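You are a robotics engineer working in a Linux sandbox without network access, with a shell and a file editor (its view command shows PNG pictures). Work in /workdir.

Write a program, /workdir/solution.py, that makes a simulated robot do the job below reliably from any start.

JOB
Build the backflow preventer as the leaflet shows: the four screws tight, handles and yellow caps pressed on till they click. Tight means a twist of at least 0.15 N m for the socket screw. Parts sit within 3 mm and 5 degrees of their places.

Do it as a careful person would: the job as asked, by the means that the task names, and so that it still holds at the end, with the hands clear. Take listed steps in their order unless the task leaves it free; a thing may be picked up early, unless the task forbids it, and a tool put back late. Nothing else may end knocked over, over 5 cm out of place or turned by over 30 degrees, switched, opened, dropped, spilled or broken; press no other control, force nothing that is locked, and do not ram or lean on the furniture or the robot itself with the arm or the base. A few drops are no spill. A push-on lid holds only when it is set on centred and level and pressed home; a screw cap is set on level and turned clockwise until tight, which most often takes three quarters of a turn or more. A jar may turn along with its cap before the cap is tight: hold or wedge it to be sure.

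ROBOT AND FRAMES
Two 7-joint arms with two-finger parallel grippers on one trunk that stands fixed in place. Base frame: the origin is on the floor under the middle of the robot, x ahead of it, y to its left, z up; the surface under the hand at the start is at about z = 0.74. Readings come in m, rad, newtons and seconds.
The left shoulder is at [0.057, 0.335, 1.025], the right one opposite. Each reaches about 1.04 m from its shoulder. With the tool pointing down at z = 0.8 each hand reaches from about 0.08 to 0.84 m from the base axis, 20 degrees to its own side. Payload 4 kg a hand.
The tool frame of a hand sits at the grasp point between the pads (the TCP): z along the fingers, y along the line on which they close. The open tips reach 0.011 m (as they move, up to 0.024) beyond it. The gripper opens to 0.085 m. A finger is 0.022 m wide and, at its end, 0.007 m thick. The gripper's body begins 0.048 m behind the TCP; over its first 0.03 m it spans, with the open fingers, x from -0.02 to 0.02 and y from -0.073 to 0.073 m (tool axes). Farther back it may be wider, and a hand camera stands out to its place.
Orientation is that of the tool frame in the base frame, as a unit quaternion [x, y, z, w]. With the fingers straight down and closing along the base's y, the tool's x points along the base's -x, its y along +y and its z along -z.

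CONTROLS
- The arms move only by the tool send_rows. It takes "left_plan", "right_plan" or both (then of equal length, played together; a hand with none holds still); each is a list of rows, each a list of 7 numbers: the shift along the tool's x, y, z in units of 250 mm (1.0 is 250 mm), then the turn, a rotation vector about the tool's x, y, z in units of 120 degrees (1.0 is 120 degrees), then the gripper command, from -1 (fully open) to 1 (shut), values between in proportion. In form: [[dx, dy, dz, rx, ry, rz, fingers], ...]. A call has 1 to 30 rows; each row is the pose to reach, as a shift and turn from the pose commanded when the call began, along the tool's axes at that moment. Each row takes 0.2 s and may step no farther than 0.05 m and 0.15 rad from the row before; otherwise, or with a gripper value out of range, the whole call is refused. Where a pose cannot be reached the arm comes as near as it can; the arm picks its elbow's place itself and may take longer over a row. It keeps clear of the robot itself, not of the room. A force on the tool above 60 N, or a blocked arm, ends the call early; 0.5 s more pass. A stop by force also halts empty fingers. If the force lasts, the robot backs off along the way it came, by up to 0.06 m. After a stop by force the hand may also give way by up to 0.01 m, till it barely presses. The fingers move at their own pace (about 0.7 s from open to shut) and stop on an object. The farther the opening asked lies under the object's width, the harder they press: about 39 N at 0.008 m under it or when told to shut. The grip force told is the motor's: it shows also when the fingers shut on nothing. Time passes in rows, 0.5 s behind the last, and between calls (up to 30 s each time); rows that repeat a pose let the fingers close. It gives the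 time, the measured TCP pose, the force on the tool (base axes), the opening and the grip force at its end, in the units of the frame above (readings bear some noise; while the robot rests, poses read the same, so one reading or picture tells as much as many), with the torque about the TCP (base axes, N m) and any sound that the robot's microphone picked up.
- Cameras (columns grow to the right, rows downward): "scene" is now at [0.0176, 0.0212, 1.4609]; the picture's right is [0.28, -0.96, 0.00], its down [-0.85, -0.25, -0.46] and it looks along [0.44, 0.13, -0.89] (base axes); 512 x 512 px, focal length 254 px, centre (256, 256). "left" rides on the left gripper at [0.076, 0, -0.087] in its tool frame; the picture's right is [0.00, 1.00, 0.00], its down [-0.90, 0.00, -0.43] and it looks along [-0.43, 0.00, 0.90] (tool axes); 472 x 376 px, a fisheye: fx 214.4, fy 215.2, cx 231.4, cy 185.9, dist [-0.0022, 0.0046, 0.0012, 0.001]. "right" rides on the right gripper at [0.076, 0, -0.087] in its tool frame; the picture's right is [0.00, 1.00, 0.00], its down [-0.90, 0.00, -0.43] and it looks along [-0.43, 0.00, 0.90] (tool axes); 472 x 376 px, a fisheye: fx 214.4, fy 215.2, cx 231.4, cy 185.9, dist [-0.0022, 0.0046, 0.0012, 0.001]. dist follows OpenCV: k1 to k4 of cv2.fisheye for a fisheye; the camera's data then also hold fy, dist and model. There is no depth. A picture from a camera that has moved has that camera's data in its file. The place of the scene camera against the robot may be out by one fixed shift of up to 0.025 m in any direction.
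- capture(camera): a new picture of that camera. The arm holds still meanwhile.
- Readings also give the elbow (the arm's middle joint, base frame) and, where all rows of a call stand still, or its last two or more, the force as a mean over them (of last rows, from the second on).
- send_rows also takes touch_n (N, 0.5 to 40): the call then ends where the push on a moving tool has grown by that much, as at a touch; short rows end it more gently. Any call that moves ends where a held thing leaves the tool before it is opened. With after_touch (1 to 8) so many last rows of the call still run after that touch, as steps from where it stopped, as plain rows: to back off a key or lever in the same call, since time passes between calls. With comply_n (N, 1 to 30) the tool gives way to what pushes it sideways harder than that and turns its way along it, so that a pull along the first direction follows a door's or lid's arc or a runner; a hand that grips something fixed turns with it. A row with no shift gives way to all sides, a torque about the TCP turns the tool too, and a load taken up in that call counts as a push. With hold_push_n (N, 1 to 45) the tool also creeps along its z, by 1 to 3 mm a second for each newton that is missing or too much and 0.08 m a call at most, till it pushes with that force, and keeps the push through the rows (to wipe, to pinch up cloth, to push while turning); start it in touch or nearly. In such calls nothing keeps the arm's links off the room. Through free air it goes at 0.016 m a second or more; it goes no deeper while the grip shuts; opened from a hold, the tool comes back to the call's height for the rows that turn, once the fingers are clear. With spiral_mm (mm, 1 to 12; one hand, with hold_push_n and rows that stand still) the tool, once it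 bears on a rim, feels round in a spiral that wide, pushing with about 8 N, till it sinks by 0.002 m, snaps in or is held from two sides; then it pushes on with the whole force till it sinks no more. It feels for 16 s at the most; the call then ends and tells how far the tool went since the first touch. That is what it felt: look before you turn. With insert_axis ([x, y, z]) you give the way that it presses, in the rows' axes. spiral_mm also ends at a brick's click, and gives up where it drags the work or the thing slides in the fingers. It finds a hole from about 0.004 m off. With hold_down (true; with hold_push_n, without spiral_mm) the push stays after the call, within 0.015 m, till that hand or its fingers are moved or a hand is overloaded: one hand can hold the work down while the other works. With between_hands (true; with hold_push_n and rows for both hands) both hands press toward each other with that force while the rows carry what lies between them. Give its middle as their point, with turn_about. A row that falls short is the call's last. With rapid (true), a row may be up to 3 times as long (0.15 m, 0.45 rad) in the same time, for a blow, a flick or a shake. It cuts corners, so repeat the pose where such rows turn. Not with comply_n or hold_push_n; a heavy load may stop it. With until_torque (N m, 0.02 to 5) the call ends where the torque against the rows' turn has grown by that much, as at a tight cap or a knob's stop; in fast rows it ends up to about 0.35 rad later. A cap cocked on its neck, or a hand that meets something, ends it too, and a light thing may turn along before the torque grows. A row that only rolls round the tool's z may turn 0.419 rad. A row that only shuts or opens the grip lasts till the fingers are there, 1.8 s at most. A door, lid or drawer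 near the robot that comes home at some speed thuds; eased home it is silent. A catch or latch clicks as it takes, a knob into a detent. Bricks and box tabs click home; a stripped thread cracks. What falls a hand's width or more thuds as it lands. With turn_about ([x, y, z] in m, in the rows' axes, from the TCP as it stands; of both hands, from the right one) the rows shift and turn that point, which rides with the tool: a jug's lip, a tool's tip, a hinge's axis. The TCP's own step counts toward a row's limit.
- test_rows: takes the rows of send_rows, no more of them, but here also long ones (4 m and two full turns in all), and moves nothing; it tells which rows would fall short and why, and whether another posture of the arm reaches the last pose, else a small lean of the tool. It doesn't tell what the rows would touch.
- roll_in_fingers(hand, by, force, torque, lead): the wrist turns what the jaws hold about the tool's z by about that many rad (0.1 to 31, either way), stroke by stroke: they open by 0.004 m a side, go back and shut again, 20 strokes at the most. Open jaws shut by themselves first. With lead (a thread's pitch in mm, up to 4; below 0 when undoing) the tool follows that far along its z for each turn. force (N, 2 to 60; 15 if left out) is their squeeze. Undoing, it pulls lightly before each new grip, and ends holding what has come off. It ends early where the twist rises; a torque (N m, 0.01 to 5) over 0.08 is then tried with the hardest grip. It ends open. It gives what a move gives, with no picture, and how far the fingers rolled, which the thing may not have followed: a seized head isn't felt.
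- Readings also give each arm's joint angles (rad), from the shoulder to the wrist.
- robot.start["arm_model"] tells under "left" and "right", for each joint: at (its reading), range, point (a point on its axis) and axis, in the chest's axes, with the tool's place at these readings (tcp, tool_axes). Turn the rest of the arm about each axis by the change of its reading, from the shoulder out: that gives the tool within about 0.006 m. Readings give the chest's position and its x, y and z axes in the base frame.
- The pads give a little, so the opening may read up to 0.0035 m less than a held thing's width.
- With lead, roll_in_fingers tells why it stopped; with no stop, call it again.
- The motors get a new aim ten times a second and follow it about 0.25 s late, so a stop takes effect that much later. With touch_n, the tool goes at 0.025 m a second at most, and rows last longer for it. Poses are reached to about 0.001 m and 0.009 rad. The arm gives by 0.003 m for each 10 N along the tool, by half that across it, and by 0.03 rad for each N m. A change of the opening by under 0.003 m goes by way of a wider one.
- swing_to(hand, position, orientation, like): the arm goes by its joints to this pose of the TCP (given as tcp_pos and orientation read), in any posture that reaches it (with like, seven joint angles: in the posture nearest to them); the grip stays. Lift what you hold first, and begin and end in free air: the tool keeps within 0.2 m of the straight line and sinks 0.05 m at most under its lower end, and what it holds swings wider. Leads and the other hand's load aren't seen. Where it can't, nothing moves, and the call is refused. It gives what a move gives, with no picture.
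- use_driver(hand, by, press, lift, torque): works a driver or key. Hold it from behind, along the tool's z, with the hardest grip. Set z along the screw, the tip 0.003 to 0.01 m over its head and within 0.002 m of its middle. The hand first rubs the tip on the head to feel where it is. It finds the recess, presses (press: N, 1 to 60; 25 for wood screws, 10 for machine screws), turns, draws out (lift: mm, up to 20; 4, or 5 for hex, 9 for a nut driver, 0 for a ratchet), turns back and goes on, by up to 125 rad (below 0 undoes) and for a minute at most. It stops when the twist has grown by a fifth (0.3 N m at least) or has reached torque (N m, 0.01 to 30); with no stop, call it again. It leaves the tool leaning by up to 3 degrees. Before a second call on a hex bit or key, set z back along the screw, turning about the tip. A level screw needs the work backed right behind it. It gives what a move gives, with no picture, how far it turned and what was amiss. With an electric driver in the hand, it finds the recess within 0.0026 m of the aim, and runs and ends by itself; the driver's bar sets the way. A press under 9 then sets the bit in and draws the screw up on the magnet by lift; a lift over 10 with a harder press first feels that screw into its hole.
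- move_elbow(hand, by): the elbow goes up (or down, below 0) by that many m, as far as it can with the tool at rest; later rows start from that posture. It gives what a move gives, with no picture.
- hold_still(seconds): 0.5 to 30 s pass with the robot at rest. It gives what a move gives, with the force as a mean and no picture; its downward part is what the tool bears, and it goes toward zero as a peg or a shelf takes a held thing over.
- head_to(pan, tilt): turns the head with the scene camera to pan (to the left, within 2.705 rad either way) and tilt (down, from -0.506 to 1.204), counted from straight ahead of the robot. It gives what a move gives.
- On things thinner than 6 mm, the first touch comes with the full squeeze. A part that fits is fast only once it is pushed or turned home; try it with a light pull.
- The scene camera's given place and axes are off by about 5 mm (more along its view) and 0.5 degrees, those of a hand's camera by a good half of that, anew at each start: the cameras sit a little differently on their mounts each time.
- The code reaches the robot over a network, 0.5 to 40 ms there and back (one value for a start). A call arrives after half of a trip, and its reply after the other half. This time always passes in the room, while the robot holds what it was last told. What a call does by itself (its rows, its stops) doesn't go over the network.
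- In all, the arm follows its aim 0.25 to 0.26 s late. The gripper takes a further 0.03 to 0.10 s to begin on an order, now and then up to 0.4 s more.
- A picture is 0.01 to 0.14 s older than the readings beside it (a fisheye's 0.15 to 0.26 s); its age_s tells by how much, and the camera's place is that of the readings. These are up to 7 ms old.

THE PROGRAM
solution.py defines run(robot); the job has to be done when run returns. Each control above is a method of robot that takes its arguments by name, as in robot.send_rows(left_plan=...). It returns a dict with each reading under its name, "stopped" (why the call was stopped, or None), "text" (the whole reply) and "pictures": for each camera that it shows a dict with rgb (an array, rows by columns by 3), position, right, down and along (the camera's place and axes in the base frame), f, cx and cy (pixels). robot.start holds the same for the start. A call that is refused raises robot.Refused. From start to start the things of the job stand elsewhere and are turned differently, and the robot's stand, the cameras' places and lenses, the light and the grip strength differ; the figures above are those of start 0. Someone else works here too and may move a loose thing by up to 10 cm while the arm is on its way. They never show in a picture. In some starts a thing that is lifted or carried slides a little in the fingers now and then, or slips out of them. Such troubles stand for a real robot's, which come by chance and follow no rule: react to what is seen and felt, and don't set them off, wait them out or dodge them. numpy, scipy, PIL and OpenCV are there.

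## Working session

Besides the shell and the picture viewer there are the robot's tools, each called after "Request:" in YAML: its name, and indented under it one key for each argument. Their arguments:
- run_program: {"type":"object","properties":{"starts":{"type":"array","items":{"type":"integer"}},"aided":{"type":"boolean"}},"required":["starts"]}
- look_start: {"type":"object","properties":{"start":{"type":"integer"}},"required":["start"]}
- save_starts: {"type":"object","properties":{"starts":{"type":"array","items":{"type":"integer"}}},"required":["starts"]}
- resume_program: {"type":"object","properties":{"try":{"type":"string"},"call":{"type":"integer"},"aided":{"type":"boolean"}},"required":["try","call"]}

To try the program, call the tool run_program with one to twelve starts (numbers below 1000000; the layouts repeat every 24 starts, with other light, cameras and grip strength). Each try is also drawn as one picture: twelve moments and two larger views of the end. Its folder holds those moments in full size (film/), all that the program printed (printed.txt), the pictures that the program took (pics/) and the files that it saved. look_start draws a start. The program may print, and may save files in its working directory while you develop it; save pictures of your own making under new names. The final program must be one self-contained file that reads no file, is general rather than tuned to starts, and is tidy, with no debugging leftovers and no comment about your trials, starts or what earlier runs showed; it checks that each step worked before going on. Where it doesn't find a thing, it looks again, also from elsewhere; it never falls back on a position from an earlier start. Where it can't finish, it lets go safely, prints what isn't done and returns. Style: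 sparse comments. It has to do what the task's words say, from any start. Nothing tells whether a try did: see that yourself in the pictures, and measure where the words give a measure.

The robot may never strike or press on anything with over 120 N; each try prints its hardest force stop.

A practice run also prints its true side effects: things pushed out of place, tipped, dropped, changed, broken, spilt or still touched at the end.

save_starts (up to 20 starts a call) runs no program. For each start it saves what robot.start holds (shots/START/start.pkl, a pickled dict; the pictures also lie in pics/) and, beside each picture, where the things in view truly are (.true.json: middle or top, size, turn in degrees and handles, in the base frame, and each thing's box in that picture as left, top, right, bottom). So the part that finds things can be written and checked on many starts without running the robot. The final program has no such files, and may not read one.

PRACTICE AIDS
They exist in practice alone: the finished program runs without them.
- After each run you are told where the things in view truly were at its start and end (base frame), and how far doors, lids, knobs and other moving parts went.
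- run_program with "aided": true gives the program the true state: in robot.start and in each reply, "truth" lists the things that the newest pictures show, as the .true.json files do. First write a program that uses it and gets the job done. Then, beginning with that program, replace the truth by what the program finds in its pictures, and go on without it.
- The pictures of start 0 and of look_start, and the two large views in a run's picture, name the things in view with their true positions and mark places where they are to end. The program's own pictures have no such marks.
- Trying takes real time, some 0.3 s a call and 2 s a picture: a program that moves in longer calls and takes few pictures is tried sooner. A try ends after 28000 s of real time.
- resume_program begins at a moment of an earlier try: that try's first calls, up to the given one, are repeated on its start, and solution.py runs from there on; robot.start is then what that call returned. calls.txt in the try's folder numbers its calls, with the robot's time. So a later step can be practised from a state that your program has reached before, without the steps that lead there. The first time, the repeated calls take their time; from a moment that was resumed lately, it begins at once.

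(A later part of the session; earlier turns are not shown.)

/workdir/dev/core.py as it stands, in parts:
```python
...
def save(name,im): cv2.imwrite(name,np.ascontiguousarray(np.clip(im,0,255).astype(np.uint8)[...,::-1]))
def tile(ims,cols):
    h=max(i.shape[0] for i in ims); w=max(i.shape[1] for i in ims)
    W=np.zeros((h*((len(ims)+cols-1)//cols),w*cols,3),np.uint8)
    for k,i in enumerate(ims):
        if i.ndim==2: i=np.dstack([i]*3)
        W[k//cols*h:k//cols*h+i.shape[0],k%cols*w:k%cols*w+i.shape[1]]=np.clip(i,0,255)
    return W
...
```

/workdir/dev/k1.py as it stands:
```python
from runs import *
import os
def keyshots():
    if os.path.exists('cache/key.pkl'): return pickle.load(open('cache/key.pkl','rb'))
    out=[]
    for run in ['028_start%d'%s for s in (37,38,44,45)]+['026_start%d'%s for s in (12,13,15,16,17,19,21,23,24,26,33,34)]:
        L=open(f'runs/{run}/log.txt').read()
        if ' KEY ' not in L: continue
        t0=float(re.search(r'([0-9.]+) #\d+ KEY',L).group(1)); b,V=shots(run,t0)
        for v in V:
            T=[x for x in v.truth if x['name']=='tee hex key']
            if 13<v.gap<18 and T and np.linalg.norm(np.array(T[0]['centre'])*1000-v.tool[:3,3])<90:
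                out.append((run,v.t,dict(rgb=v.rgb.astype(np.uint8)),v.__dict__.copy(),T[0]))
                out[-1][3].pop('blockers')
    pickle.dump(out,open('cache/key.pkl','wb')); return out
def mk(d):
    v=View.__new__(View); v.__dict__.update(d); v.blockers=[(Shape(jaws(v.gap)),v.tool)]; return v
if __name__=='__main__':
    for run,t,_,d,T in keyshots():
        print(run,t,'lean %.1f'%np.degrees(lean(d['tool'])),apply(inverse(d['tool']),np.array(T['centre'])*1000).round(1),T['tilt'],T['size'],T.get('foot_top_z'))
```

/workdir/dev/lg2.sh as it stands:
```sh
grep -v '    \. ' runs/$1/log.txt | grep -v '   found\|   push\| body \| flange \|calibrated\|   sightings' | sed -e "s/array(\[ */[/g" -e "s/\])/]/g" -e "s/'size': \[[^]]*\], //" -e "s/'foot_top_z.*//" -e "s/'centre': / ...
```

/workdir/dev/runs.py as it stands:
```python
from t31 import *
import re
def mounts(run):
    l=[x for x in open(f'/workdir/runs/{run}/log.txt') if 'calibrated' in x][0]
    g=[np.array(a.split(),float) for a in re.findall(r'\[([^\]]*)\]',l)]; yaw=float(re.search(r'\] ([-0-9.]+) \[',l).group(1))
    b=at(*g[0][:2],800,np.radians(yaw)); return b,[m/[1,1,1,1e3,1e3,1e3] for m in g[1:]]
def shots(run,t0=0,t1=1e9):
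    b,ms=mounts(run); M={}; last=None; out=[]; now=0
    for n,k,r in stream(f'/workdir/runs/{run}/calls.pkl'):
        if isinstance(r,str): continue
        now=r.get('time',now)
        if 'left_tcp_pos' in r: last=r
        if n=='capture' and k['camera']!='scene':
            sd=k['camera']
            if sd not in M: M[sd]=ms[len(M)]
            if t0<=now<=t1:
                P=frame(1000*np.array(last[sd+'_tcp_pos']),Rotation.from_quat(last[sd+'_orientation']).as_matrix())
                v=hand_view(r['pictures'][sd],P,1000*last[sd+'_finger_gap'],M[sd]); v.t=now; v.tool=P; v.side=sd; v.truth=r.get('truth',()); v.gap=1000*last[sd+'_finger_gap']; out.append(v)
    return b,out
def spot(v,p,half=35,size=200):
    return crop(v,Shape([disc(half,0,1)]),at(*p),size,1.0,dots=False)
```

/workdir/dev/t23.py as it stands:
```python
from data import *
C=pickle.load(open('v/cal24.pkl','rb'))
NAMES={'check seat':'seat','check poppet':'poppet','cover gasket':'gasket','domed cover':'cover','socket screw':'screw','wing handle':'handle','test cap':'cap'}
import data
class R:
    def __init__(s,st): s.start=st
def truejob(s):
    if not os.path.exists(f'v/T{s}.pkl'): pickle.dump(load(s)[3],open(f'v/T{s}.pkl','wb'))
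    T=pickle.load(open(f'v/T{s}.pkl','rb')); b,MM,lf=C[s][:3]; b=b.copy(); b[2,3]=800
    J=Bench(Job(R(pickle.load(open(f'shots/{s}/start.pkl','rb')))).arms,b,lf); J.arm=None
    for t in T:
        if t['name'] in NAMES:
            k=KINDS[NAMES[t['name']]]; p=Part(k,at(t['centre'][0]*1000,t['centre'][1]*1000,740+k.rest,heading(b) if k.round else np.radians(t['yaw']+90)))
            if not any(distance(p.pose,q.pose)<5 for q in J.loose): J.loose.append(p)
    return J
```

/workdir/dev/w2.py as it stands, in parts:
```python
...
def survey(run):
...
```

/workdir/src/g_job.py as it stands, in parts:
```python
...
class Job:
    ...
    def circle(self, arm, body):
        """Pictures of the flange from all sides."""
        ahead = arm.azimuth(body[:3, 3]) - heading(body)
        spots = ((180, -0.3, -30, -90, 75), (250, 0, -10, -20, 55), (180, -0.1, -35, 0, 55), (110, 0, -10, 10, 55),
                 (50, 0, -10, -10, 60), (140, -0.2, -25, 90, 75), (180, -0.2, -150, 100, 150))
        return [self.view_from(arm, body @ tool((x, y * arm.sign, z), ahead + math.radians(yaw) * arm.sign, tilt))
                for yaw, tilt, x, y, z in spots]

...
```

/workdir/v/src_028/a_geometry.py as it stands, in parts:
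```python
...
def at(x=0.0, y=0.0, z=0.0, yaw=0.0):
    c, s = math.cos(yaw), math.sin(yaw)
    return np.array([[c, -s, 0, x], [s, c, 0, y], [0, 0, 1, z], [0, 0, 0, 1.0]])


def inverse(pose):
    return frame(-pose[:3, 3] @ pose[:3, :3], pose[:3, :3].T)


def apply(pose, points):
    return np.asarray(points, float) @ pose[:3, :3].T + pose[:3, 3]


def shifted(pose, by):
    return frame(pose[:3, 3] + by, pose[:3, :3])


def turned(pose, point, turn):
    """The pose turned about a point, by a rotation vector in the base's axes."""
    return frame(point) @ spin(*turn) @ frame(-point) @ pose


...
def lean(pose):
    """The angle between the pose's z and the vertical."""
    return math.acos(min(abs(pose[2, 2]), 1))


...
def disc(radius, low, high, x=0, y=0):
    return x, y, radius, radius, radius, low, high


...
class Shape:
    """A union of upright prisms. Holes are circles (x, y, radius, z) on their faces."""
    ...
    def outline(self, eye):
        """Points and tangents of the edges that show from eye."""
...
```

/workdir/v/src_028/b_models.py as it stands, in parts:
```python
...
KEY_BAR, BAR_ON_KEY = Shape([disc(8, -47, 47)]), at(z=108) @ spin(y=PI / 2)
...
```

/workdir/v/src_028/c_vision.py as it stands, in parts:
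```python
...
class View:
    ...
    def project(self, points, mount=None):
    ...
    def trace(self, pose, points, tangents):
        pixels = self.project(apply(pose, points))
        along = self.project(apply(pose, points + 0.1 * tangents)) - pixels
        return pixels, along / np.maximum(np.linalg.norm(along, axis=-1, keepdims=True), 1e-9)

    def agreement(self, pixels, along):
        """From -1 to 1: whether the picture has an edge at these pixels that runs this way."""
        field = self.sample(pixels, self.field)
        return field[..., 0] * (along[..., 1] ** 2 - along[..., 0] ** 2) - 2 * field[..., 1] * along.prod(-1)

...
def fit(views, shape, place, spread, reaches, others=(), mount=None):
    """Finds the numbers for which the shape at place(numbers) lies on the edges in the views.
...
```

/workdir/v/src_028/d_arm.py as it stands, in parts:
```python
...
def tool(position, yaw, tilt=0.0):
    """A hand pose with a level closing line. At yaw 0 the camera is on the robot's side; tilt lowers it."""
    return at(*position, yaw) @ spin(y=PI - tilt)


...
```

View /workdir/w1.png

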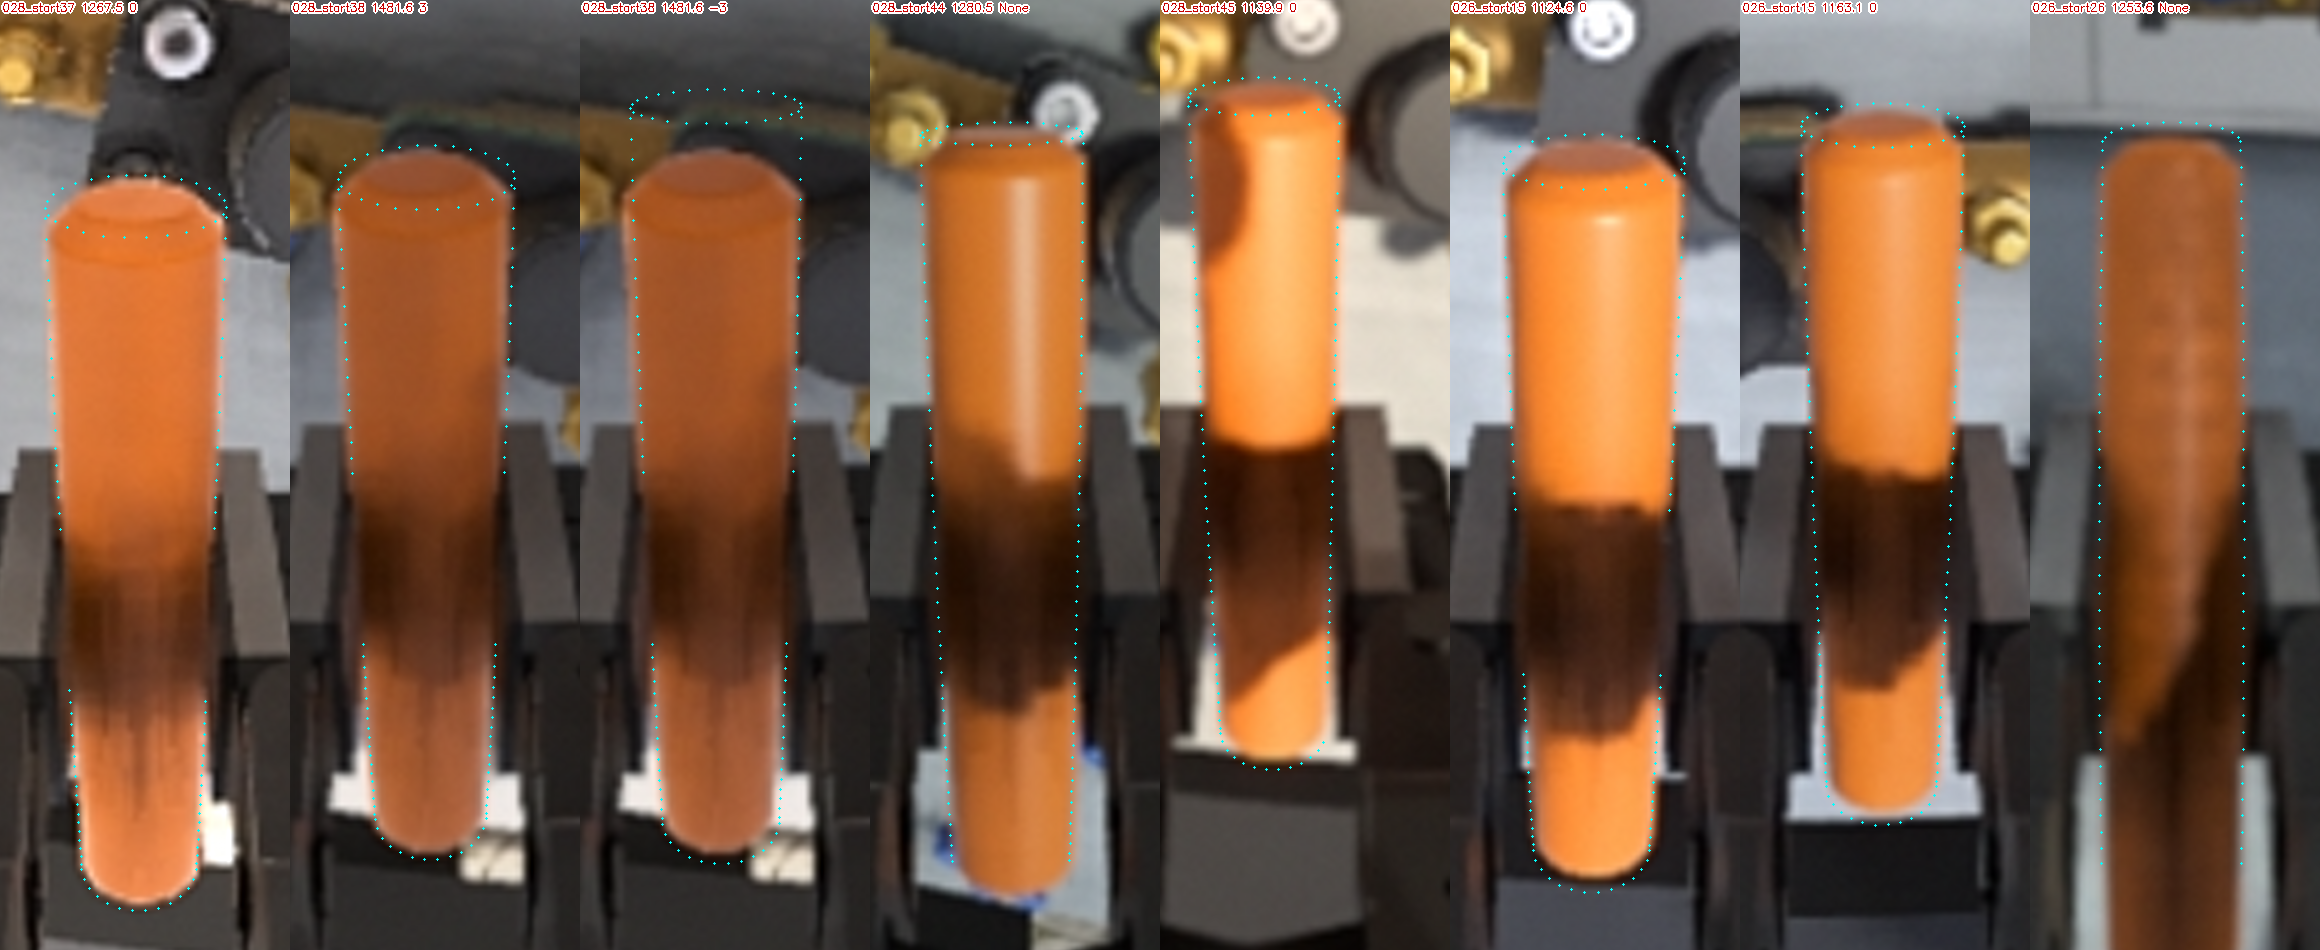

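```bash
cd /workdir && export OMP_NUM_THREADS=1 OPENBLAS_NUM_THREADS=1 && cat > dev/k3.py <<'EOF'
from k1 import *
S=keyshots()
BAR=Shape([disc(8,-45.6,45.6),disc(5.6,-48,48)],step=1.5)
def measure(v,held):
    def pose(n): return v.tool@shifted(turned(held,apply(held,(0,0,108)),(0,n[2],n[4])),(n[0],n[3],n[1]))@BAR_ON_KEY
    def match(n):
        p,t=v.outline(BAR,pose(n)); return v.agreement(*v.trace(pose(n),p,t)).mean()
    starts=[np.array([x,z,a,0,0]) for x in (-3,0,3) for z in np.arange(-4,20,2.) for a in (-0.12,-0.06,0,0.06,0.12)]
    starts=sorted(starts,key=match)[-3:]
    res=[s+fit([v],BAR,lambda n:pose(s+n),[5,5,0.1,1,0.02],(4,3,2,1.5,1.5,1.5)) for s in starts]
    best=max(res,key=match); return best,match(best),[round(match(r),2) for r in res],[round(r[1],1) for r in res]
for run,t,_,d,T in S:
    v=mk(d); c=apply(inverse(v.tool),np.array(T['centre'])*1000)
    if c[2]<0 or (run[-2:]=='38' and t>1500 and 0): continue
    tilt={'44':0.15,'26':0.6}.get(run[-2:],0)
    held=inverse(tool((0,0,108),0,-tilt)@at(z=-6))
    n,m,ms,zs=measure(v,held); H=shifted(turned(held,apply(held,(0,0,108)),(0,n[2],0)),(n[0],0,n[1]))
    print(run,t,'x z pitch y yaw',n*(1,1,57.3,1,57.3),'%.2f'%m,'centre err',(apply(H,(0,0,58))-c)[[0,2]].round(1),'tilt %.1f'%np.degrees(lean(v.tool@H)),T['tilt'],*zs)
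EOF
time python3 dev/k3.py
```

```text
028_start37 1267.5 x z pitch y yaw [-2.3   0.96 -1.61  0.05  0.02] 0.71 centre err [-1.7  1. ] tilt 1.4 0 0.9 1.0 1.0
028_start37 1274.7 x z pitch y yaw [-1.7   0.21 -1.2   0.11 -0.65] 0.72 centre err [-1.   0.1] tilt 0.8 0 0.2 0.2 0.2
028_start37 1278.8 x z pitch y yaw [-1.27 -0.51 -0.67 -0.06 -0.26] 0.71 centre err [-0.  -0.8] tilt 0.2 0 -0.5 -0.5 -0.5
028_start37 1297.4 x z pitch y yaw [-0.95 -0.94  0.9  -0.05 -0.28] 0.69 centre err [ 1.5 -1.3] tilt 1.5 0 -1.0 -0.9 -0.9
028_start37 1301.5 x z pitch y yaw [-1.35 -0.2  -0.72 -0.03 -0.13] 0.71 centre err [-0.1 -0.4] tilt 0.6 0 -0.2 -0.2 -0.2
028_start37 1309.2 x z pitch y yaw [-1.09 -0.9  -0.07  0.05 -0.4 ] 0.70 centre err [ 0.1 -0.5] tilt 0.3 0 -0.9 -0.9 -0.9
028_start37 1313.4 x z pitch y yaw [-1.88  0.66 -1.42 -0.08 -0.28] 0.72 centre err [-2.   0.2] tilt 1.1 0 0.4 0.7 0.7
028_start37 1322.6 x z pitch y yaw [-1.6   0.65 -0.43  0.15 -0.99] 0.71 centre err [-0.7  1. ] tilt 0.2 0 0.6 0.7 0.6
028_start37 1329.5 x z pitch y yaw [-2.23  1.11 -0.56 -0.21 -0.12] 0.74 centre err [-1.1  0.8] tilt 0.1 0 1.1 1.1 1.1
028_start38 1481.6 x z pitch y yaw [-1.89  3.95  5.39 -0.47 -0.07] 0.68 centre err [ 3.2 -0.6] tilt 5.3 3 2.8 3.9 2.8
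028_start38 1801.8 x z pitch y yaw [ 2.61 11.96 -4.15 -0.35 -0.15] 0.58 centre err [-6.7  5.2] tilt 13.7 12 12.7 12.0 11.9
028_start38 1836.9 x z pitch y yaw [ 2.88 11.81 -4.67 -0.36 -0.12] 0.58 centre err [-6.4  4.3] tilt 14.3 13 12.0 12.4 11.8
028_start38 1906.8 x z pitch y yaw [ 3.   11.67 -4.7  -0.37 -0.12] 0.59 centre err [-6.2  4.6] tilt 14.1 13 12.4 11.6 11.7
028_start38 1938.8 x z pitch y yaw [ 2.92 11.71 -4.93 -0.35 -0.16] 0.59 centre err [-6.5  4.8] tilt 14.6 13 11.7 12.3 11.7
028_start44 1280.5 x z pitch y yaw [-1.55 -1.1  -0.09  0.37 -0.03] 0.69 centre err [ 0.2 -1.1] tilt 0.1 0 -1.1 -1.1 -2.3
028_start44 1298.0 x z pitch y yaw [-1.45 -1.32  0.02  0.45 -0.18] 0.66 centre err [-0.5  0.1] tilt 0.2 0 -2.5 -2.5 -1.3
028_start44 1301.9 x z pitch y yaw [-1.58 -2.02  1.21  0.37 -0.26] 0.67 centre err [ 1.1 -0.8] tilt 1.4 0 -2.0 -2.0 -2.0
028_start44 1309.5 x z pitch y yaw [-1.44 -2.32  1.62  0.39 -0.39] 0.66 centre err [ 1.  -1.7] tilt 1.7 0 -2.3 -2.3 -2.3
028_start44 1313.0 x z pitch y yaw [-1.48 -1.95  1.18  0.39 -0.25] 0.70 centre err [ 0.7 -0.8] tilt 1.5 0 -1.9 -1.9 -2.0
028_start44 1320.5 x z pitch y yaw [-1.79 -1.07  0.12  0.45 -0.16] 0.68 centre err [-0.9 -0.4] tilt 0.3 0 -1.0 -1.2 -1.1
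028_start44 1324.2 x z pitch y yaw [-0.91 -1.89  0.22  0.41 -0.44] 0.65 centre err [ 0.2 -1.9] tilt 0.3 0 -1.9 -1.9 -1.9
028_start44 1333.5 x z pitch y yaw [-1.12 -1.51  0.26  0.31 -0.66] 0.68 centre err [ 0.  -0.4] tilt 0.2 0 -1.5 -1.5 -1.5
028_start44 1339.7 x z pitch y yaw [-1.76 -0.61 -0.51  0.32 -0.13] 0.73 centre err [-1.4 -0.5] tilt 0.4 0 -0.6 -0.6 -0.6
028_start45 1139.9 x z pitch y yaw [ 0.45 14.99 -0.64  0.3  -0.24] 0.62 centre err [-0.7  0.2] tilt 0.6 1 15.2 15.0 15.0
026_start15 1115.7 x z pitch y yaw [-1.35  2.   -0.96  0.21 -0.42] 0.69 centre err [-1.6  1.9] tilt 1.0 0 2.0 2.0 2.0
026_start15 1124.6 x z pitch y yaw [-0.89  0.91 -0.51  0.12 -0.27] 0.72 centre err [-0.8  1.5] tilt 0.7 0 0.9 0.9 0.9
026_start15 1158.4 x z pitch y yaw [-0.71 11.78 -0.45  0.14 -0.39] 0.69 centre err [-0.6  0.4] tilt 0.9 0 11.8 11.8 11.8
026_start15 1163.1 x z pitch y yaw [-0.8  11.06 -0.83  0.1  -0.27] 0.64 centre err [-1.  0.] tilt 1.1 0 11.1 11.1 11.0
026_start15 1194.8 x z pitch y yaw [ 0.67 11.52 -0.4   0.08 -0.27] 0.63 centre err [-0.4  0.9] tilt 0.6 1 11.5 11.5 11.5
026_start15 1199.6 x z pitch y yaw [ 0.71 11.42 -0.41  0.06 -0.17] 0.67 centre err [0.2 0.4] tilt 0.2 1 11.4 10.2 10.1
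026_start15 1204.7 x z pitch y yaw [ 0.66 11.34 -0.41  0.13 -0.16] 0.69 centre err [0.3 0.5] tilt 0.6 1 10.8 11.3 9.9
026_start15 1209.4 x z pitch y yaw [ 0.35 11.75 -1.46  0.04 -0.25] 0.67 centre err [-0.8  0.7] tilt 1.5 1 11.8 11.8 11.8
026_start17 1137.1 x z pitch y yaw [-1.92  0.95 -0.56  0.39 -0.12] 0.74 centre err [-0.9  0.4] tilt 0.3 0 0.9 1.0 1.0
026_start17 1146.0 x z pitch y yaw [-1.62  0.22 -0.57  0.41 -0.1 ] 0.72 centre err [-1.  -0.5] tilt 0.3 0 0.2 0.2 0.3
026_start17 1152.3 x z pitch y yaw [-1.32  0.09 -0.12  0.37 -0.28] 0.72 centre err [-0.1 -0.2] tilt 0.4 1 0.1 0.1 0.1
026_start17 1157.0 x z pitch y yaw [-1.22  0.03 -0.07  0.38 -0.38] 0.70 centre err [-0.2 -0.5] tilt 0.2 0 -0.0 0.0 0.0
026_start17 1173.4 x z pitch y yaw [-1.85  1.4   0.74  0.35 -0.12] 0.79 centre err [-1.2  0.4] tilt 1.2 2 1.4 1.4 1.4
026_start24 1048.8 x z pitch y yaw [-0.57  0.93 -0.67  0.06 -0.19] 0.71 centre err [-1.2  0.8] tilt 0.7 0 0.9 0.9 0.9
026_start24 1057.2 x z pitch y yaw [ 0.07 -0.67  0.14  0.2  -0.05] 0.67 centre err [-0.  -1.1] tilt 0.2 1 -0.7 -0.6 -0.7
026_start24 1065.6 x z pitch y yaw [  6.63 -11.77  11.7    1.82  -3.52] 0.51 centre err [ 16.  -16.1] tilt 11.4 0 3.2 -11.8 3.2
026_start26 1244.2 x z pitch y yaw [-2.29  7.15 -0.56  0.09  0.17] 0.80 centre err [-2.5  6.5] tilt 0.5 0 7.2 7.2 3.6
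026_start26 1253.6 x z pitch y yaw [-2.3   6.31  1.56  0.07 -0.09] 0.76 centre err [-0.2  6.4] tilt 1.7 2 6.3 6.3 6.3
026_start26 1271.0 x z pitch y yaw [  2.27  -2.65 -12.53   0.48  -0.93] 0.86 centre err [ -4.6 -10.4] tilt 13.0 1 -2.6 3.9 4.0
026_start26 1276.4 x z pitch y yaw [-2.45  5.06  1.38  0.11 -0.31] 0.74 centre err [-0.6  5.1] tilt 1.2 1 5.1 5.1 5.1
real	1m28.647s
user	1m28.288s
sys	0m0.324s
```

```bash
cd /workdir && export OMP_NUM_THREADS=1 OPENBLAS_NUM_THREADS=1 && bash dev/lg2.sh 028_start44 170 | grep -v "inspect\|twist\|snug\|HEAD\|key\|prop\|flat" | head -70; grep "found" runs/028_start44/log.txt | head -17; cat > dev/w10.py <<'EOF'
from w2 import *
run='028_start44'; B=survey(run); b,V=shots(run,0,B.t0); ims=[]
for v in V[3:8]+V[8:11]:
    im=np.ascontiguousarray(v.rgb.astype(np.uint8))
    for p in v.project(B.leaflet[(np.abs(B.leaflet[:,2]-740)<3)|(np.abs(B.leaflet[:,2]-800)<3)]): cv2.circle(im,tuple(p.round().astype(int)),1,(255,0,255),-1)
    ims.append(im)
save('w1.png',tile(ims,4)); L=apply(inverse(b),B.leaflet); print(L[(L[:,2]<-59)][::10])
EOF
python3 dev/w10.py
```

```text
 92.4 PLAN seat left cost 4.4 tilt 0.00 w 31+14 [-258.76 -153.18 -60. ] -> [ -0. 21. -10.] tilt 0.00 @456
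 136.4 close look 0.77 [-0.41 -0.22] 0.0
 158.3 PLAN seat left cost 5.4 tilt 0.15 w 31+14 [-299.41 161.03 -60. ] -> [ 0. -21. -10.] tilt 0.15 @512
 166.9 close look 0.63 [-0.05 -0.7 ] 0.0
 187.1 PLAN poppet left cost 0.0 tilt 0.00 w 15+14 [-200.69 -183.81 -60. ] -> [ 0. -21. -2.] tilt 0.00 @544
 196.0 close look 0.81 [-0.41 -0.3 ] 0.0
 217.2 PLAN poppet left cost 0.0 tilt 0.00 w 15+14 [-77.04 68.94 -60. ] -> [-0. 21. -2.] tilt 0.00 @586
 224.5 close look 0.77 [ 0.02 -0.17] 0.0
 244.2 PLAN gasket left cost 9.2 tilt 0.30 w 56+14 [-118.82 203.31 -42. ] -> [0. 0. 0.] tilt 0.30 @622
 253.3 close look 0.78 [ 0.04 -0.4 ] -0.0
 274.7 PLAN cover left cost 2.5 tilt 0.00 w 56+14 [-206.1 222.79 -60. ] -> [0. 0. 3.] tilt 0.00 @661
 287.1 close look 0.29 [ 0.09 -1.07] -0.2
 292.5 TROUBLE something is in the hand's way @682
 313.4 SIGHTING cover 0.69 [404.93 244. 755.5 ] [0. 0. 1.] @769
 382.3 EXAMINED cover 4 ([404.8 , 243.64, 755.5 ], [0., 0., 1.]) TRUE {[0.405, 0.244, 0.756], 'yaw': -99.0, 'tilt': 0, 
 382.3 PLAN cover left cost 2.9 tilt 0.00 w 56+14 [-240.24 153.46 -60. ] -> [0. 0. 3.] tilt 0.00 @858
 432.5 PLAN screw left cost 0.3 tilt 0.00 w 13+14 [-94.35 11.48 -60. ] -> [18. 58. -1.] tilt 0.00 @911
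 442.9 close look 0.60 [-0.37 0.15] 0.0
 464.4 PLAN screw right cost 1.1 tilt 0.00 w 13+14 [ -20.91 -272.01 -60. ] -> [-18. -58. -1.] tilt 0.00 @958
 478.1 close look 0.54 [0.22 0.61] 0.0
 527.1 EXAMINED screw 4 ([627.17, 31.83, 816.11], [-0.02, 0.01, 1. ]) TRUE {[0.627, 0.032, 0.816], 'yaw': 2.0, 'tilt': 0, 
 527.1 PLAN screw right cost 2.0 tilt 0.15 w 13+14 [ 23.1 -205.84 -60. ] -> [ 18. -58. -1.] tilt 0.15 @1221
 569.9 close look 0.64 [0.48 0.3 ] 0.0
 595.5 PLAN screw left cost 2.4 tilt 0.15 w 13+14 [-48.71 -61.07 -60. ] -> [-18. 58. -1.] tilt 0.15 @1303
 610.9 close look 0.38 [-0.58 0.73] 0.0
1162.1 by hand False (78.0, 0.808)
1192.8 by hand False (-44.0, 0.808)
1225.2 by hand False (12.0, 0.808)
1261.1 by hand False (19.0, 0.808)
1261.1 KEY left cost 0.7 tilt 0.15 @2007
1268.3 close look 0.75 [-0.67 -0.25] -0.2
1268.3 bar [ 1.54 -0.11 -0.08] [641.07 307.24 750. ]
1354.0 PLAN handle left cost 0.8 tilt 0.00 w 18+14 [-184.83 -17.48 -60. ] -> [ -0. -130. -3.] tilt 0.00 @2137
1365.2 close look 0.64 [0.02 0.4 ] -0.1
1391.0 PLAN handle left cost 1.2 tilt 0.00 w 18+14 [-269.92 -21.64 -60. ] -> [ -0. 130. -3.] tilt 0.00 @2167
1399.4 close look 0.66 [ 0.65 -0.05] 0.4
1425.8 PLAN cap right cost 1.2 tilt 0.00 w 16+14 [ -1.37 -238.14 -60. ] -> [-50. 0. -3.] tilt 0.00 @2197
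1442.0 close look 0.66 [0.29 0.96] 0.0
1473.2 TROUBLE no hand can take a cap to its place @2312
1527.4 SIGHTING cap 0.54 [673.73 -11.93 747.8 ] [0. 0. 1.] @2472
1589.2 EXAMINED cap 4 ([673.72, -11.98, 747.8 ], [0., 0., 1.]) TRUE {[0.674, -0.012, 0.748], 'yaw': -54.0, 'tilt': 0, 
1589.2 SIGHTING cap 0.22 [528.97 261. 747.39] [ 0.01 -1. 0. ] @2555
1589.2 SIGHTING cap 0.19 [540.47 265.24 747.8 ] [0. 0. 1.] @2555
1589.2 PLAN cap left cost 12.0 tilt 0.00 w 16+14 [ 39.44 27.16 -60. ] -> [-185. -45. -60.] tilt 0.00 @2568
1641.9 close look 0.68 [-0.69 -0.46] 0.0
1706.2 EXAMINED cap 4 ([459.87, 44.65, 747.8 ], [0., 0., 1.]) TRUE {[0.46, 0.045, 0.748], 'yaw': -69.0, 'tilt': 0, 
1706.2 PLAN cap left cost 0.4 tilt 0.00 w 16+14 [-184.99 -45.48 -60. ] -> [ 0. -90. -3.] tilt 0.00 @2677
1776.2 TROUBLE no hand can take a cap to its place @2767
1826.3 SIGHTING cap 0.58 [673.56 -11.81 747.8 ] [0. 0. 1.] @2892
1887.0 EXAMINED cap 4 ([673.67, -12.02, 747.8 ], [0., 0., 1.]) TRUE {[0.674, -0.012, 0.748], 'yaw': -54.0, 'tilt': 0, 
1887.0 SIGHTING cap 0.29 [528.02 262.23 747.39] [-0.08 -1. 0. ] @2978
1887.0 SIGHTING cap 0.17 [539.1 250.47 747.8 ] [0. 0. 1.] @2978
1887.0 TROUBLE no hand can take a cap to its place @3036
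1967.5 SIGHTING cap 0.58 [673.62 -11.77 747.8 ] [0. 0. 1.] @3178
2031.0 EXAMINED cap 4 ([673.74, -11.91, 747.8 ], [0., 0., 1.]) TRUE {[0.674, -0.012, 0.748], 'yaw': -54.0, 'tilt': 0, 
2031.0 SIGHTING cap 0.29 [528.3 262.49 747.39] [-0.14 -0.99 0. ] @3263
2031.0 SIGHTING cap 0.17 [524.79 247.63 747.39] [-0.02 1. 0. ] @3263
2031.0 TROUBLE no hand can take a cap to its place @3328
2111.4 SIGHTING cap 0.58 [673.31 -12.26 747.8 ] [0. 0. 1.] @3458
2172.0 EXAMINED cap 4 ([673.88, -11.89, 747.8 ], [0., 0., 1.]) TRUE {[0.674, -0.012, 0.748], 'yaw': -54.0, 'tilt': 0, 
2172.0 SIGHTING cap 0.30 [528.81 263.17 747.39] [ 0.03 -1. 0. ] @3561
2172.0 SIGHTING cap 0.18 [535.04 248.17 747.39] [ 0.03 -1. 0. ] @3561
2172.0 TROUBLE no hand can take a cap to its place @3621
2253.1 SIGHTING cap 0.57 [673.32 -12.03 747.8 ] [0. 0. 1.] @3770
2315.3 EXAMINED cap 4 ([673.57, -12.04, 747.8 ], [0., 0., 1.]) TRUE {[0.674, -0.012, 0.748], 'yaw': -54.0, 'tilt': 0, 
2315.3 SIGHTING cap 0.27 [528.6 262.97 747.39] [ 0.03 -1. 0. ] @3881
2315.3 SIGHTING cap 0.21 [528.45 249.11 747.39] [0.12 0.99 0. ] @3881
2315.3 TROUBLE no hand can take a cap to its place @3953
  92.4 #56    found gasket 0.80 [526.27 293.38 758.  ] 1
  92.4 #56    found cap 0.78 [673.8  -11.99 740.  ] -0
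  92.4 #56    found poppet 0.72 [567.92 158.97 740.  ] -0
  92.4 #56    found cap 0.72 [ 643.13 -148.48  740.  ] -0
  92.4 #56    found seat 0.72 [345.64 251.27 740.  ] -0
  92.4 #56    found seat 0.70 [386.   -62.99 740.  ] -0
  92.4 #56    found cap 0.69 [684.36 117.09 740.  ] -0
  92.4 #56    found screw 0.63 [596.21  29.37 740.  ] -0
  92.4 #56    found poppet 0.63 [444.04 -93.67 740.  ] -0
  92.4 #56    found key in its block 0.60 [641.89 307.84 740.  ] 8
  92.4 #56    found handle 0.59 [375.25  68.8  740.  ] 159
  92.4 #56    found handle 0.58 [459.59  72.77 740.  ] 153
  92.4 #56    found cover 0.56 [439.   312.94 740.  ] 172
  92.4 #56    found screw 0.53 [550.13 101.98 740.  ] -0
  92.4 #56    found screw 0.51 [ 623.86 -181.97  740.  ] -0
  92.4 #56    found screw 0.49 [ 667.96 -116.26  740.  ] -0
 313.4 #169    found cap 0.73 [ 643.31 -148.17  740.  ] -0
[[  34.65 -287.9   -60.  ]
 [  54.33 -220.72  -60.  ]
 [  74.01 -153.55  -60.  ]
 [  93.7   -86.37  -60.  ]
 [ 113.38  -19.19  -60.  ]
 [ 133.06   47.98  -60.  ]
 [ 152.74  115.16  -60.  ]
 [ 172.42  182.34  -60.  ]
 [ 192.1   249.51  -60.  ]]
```

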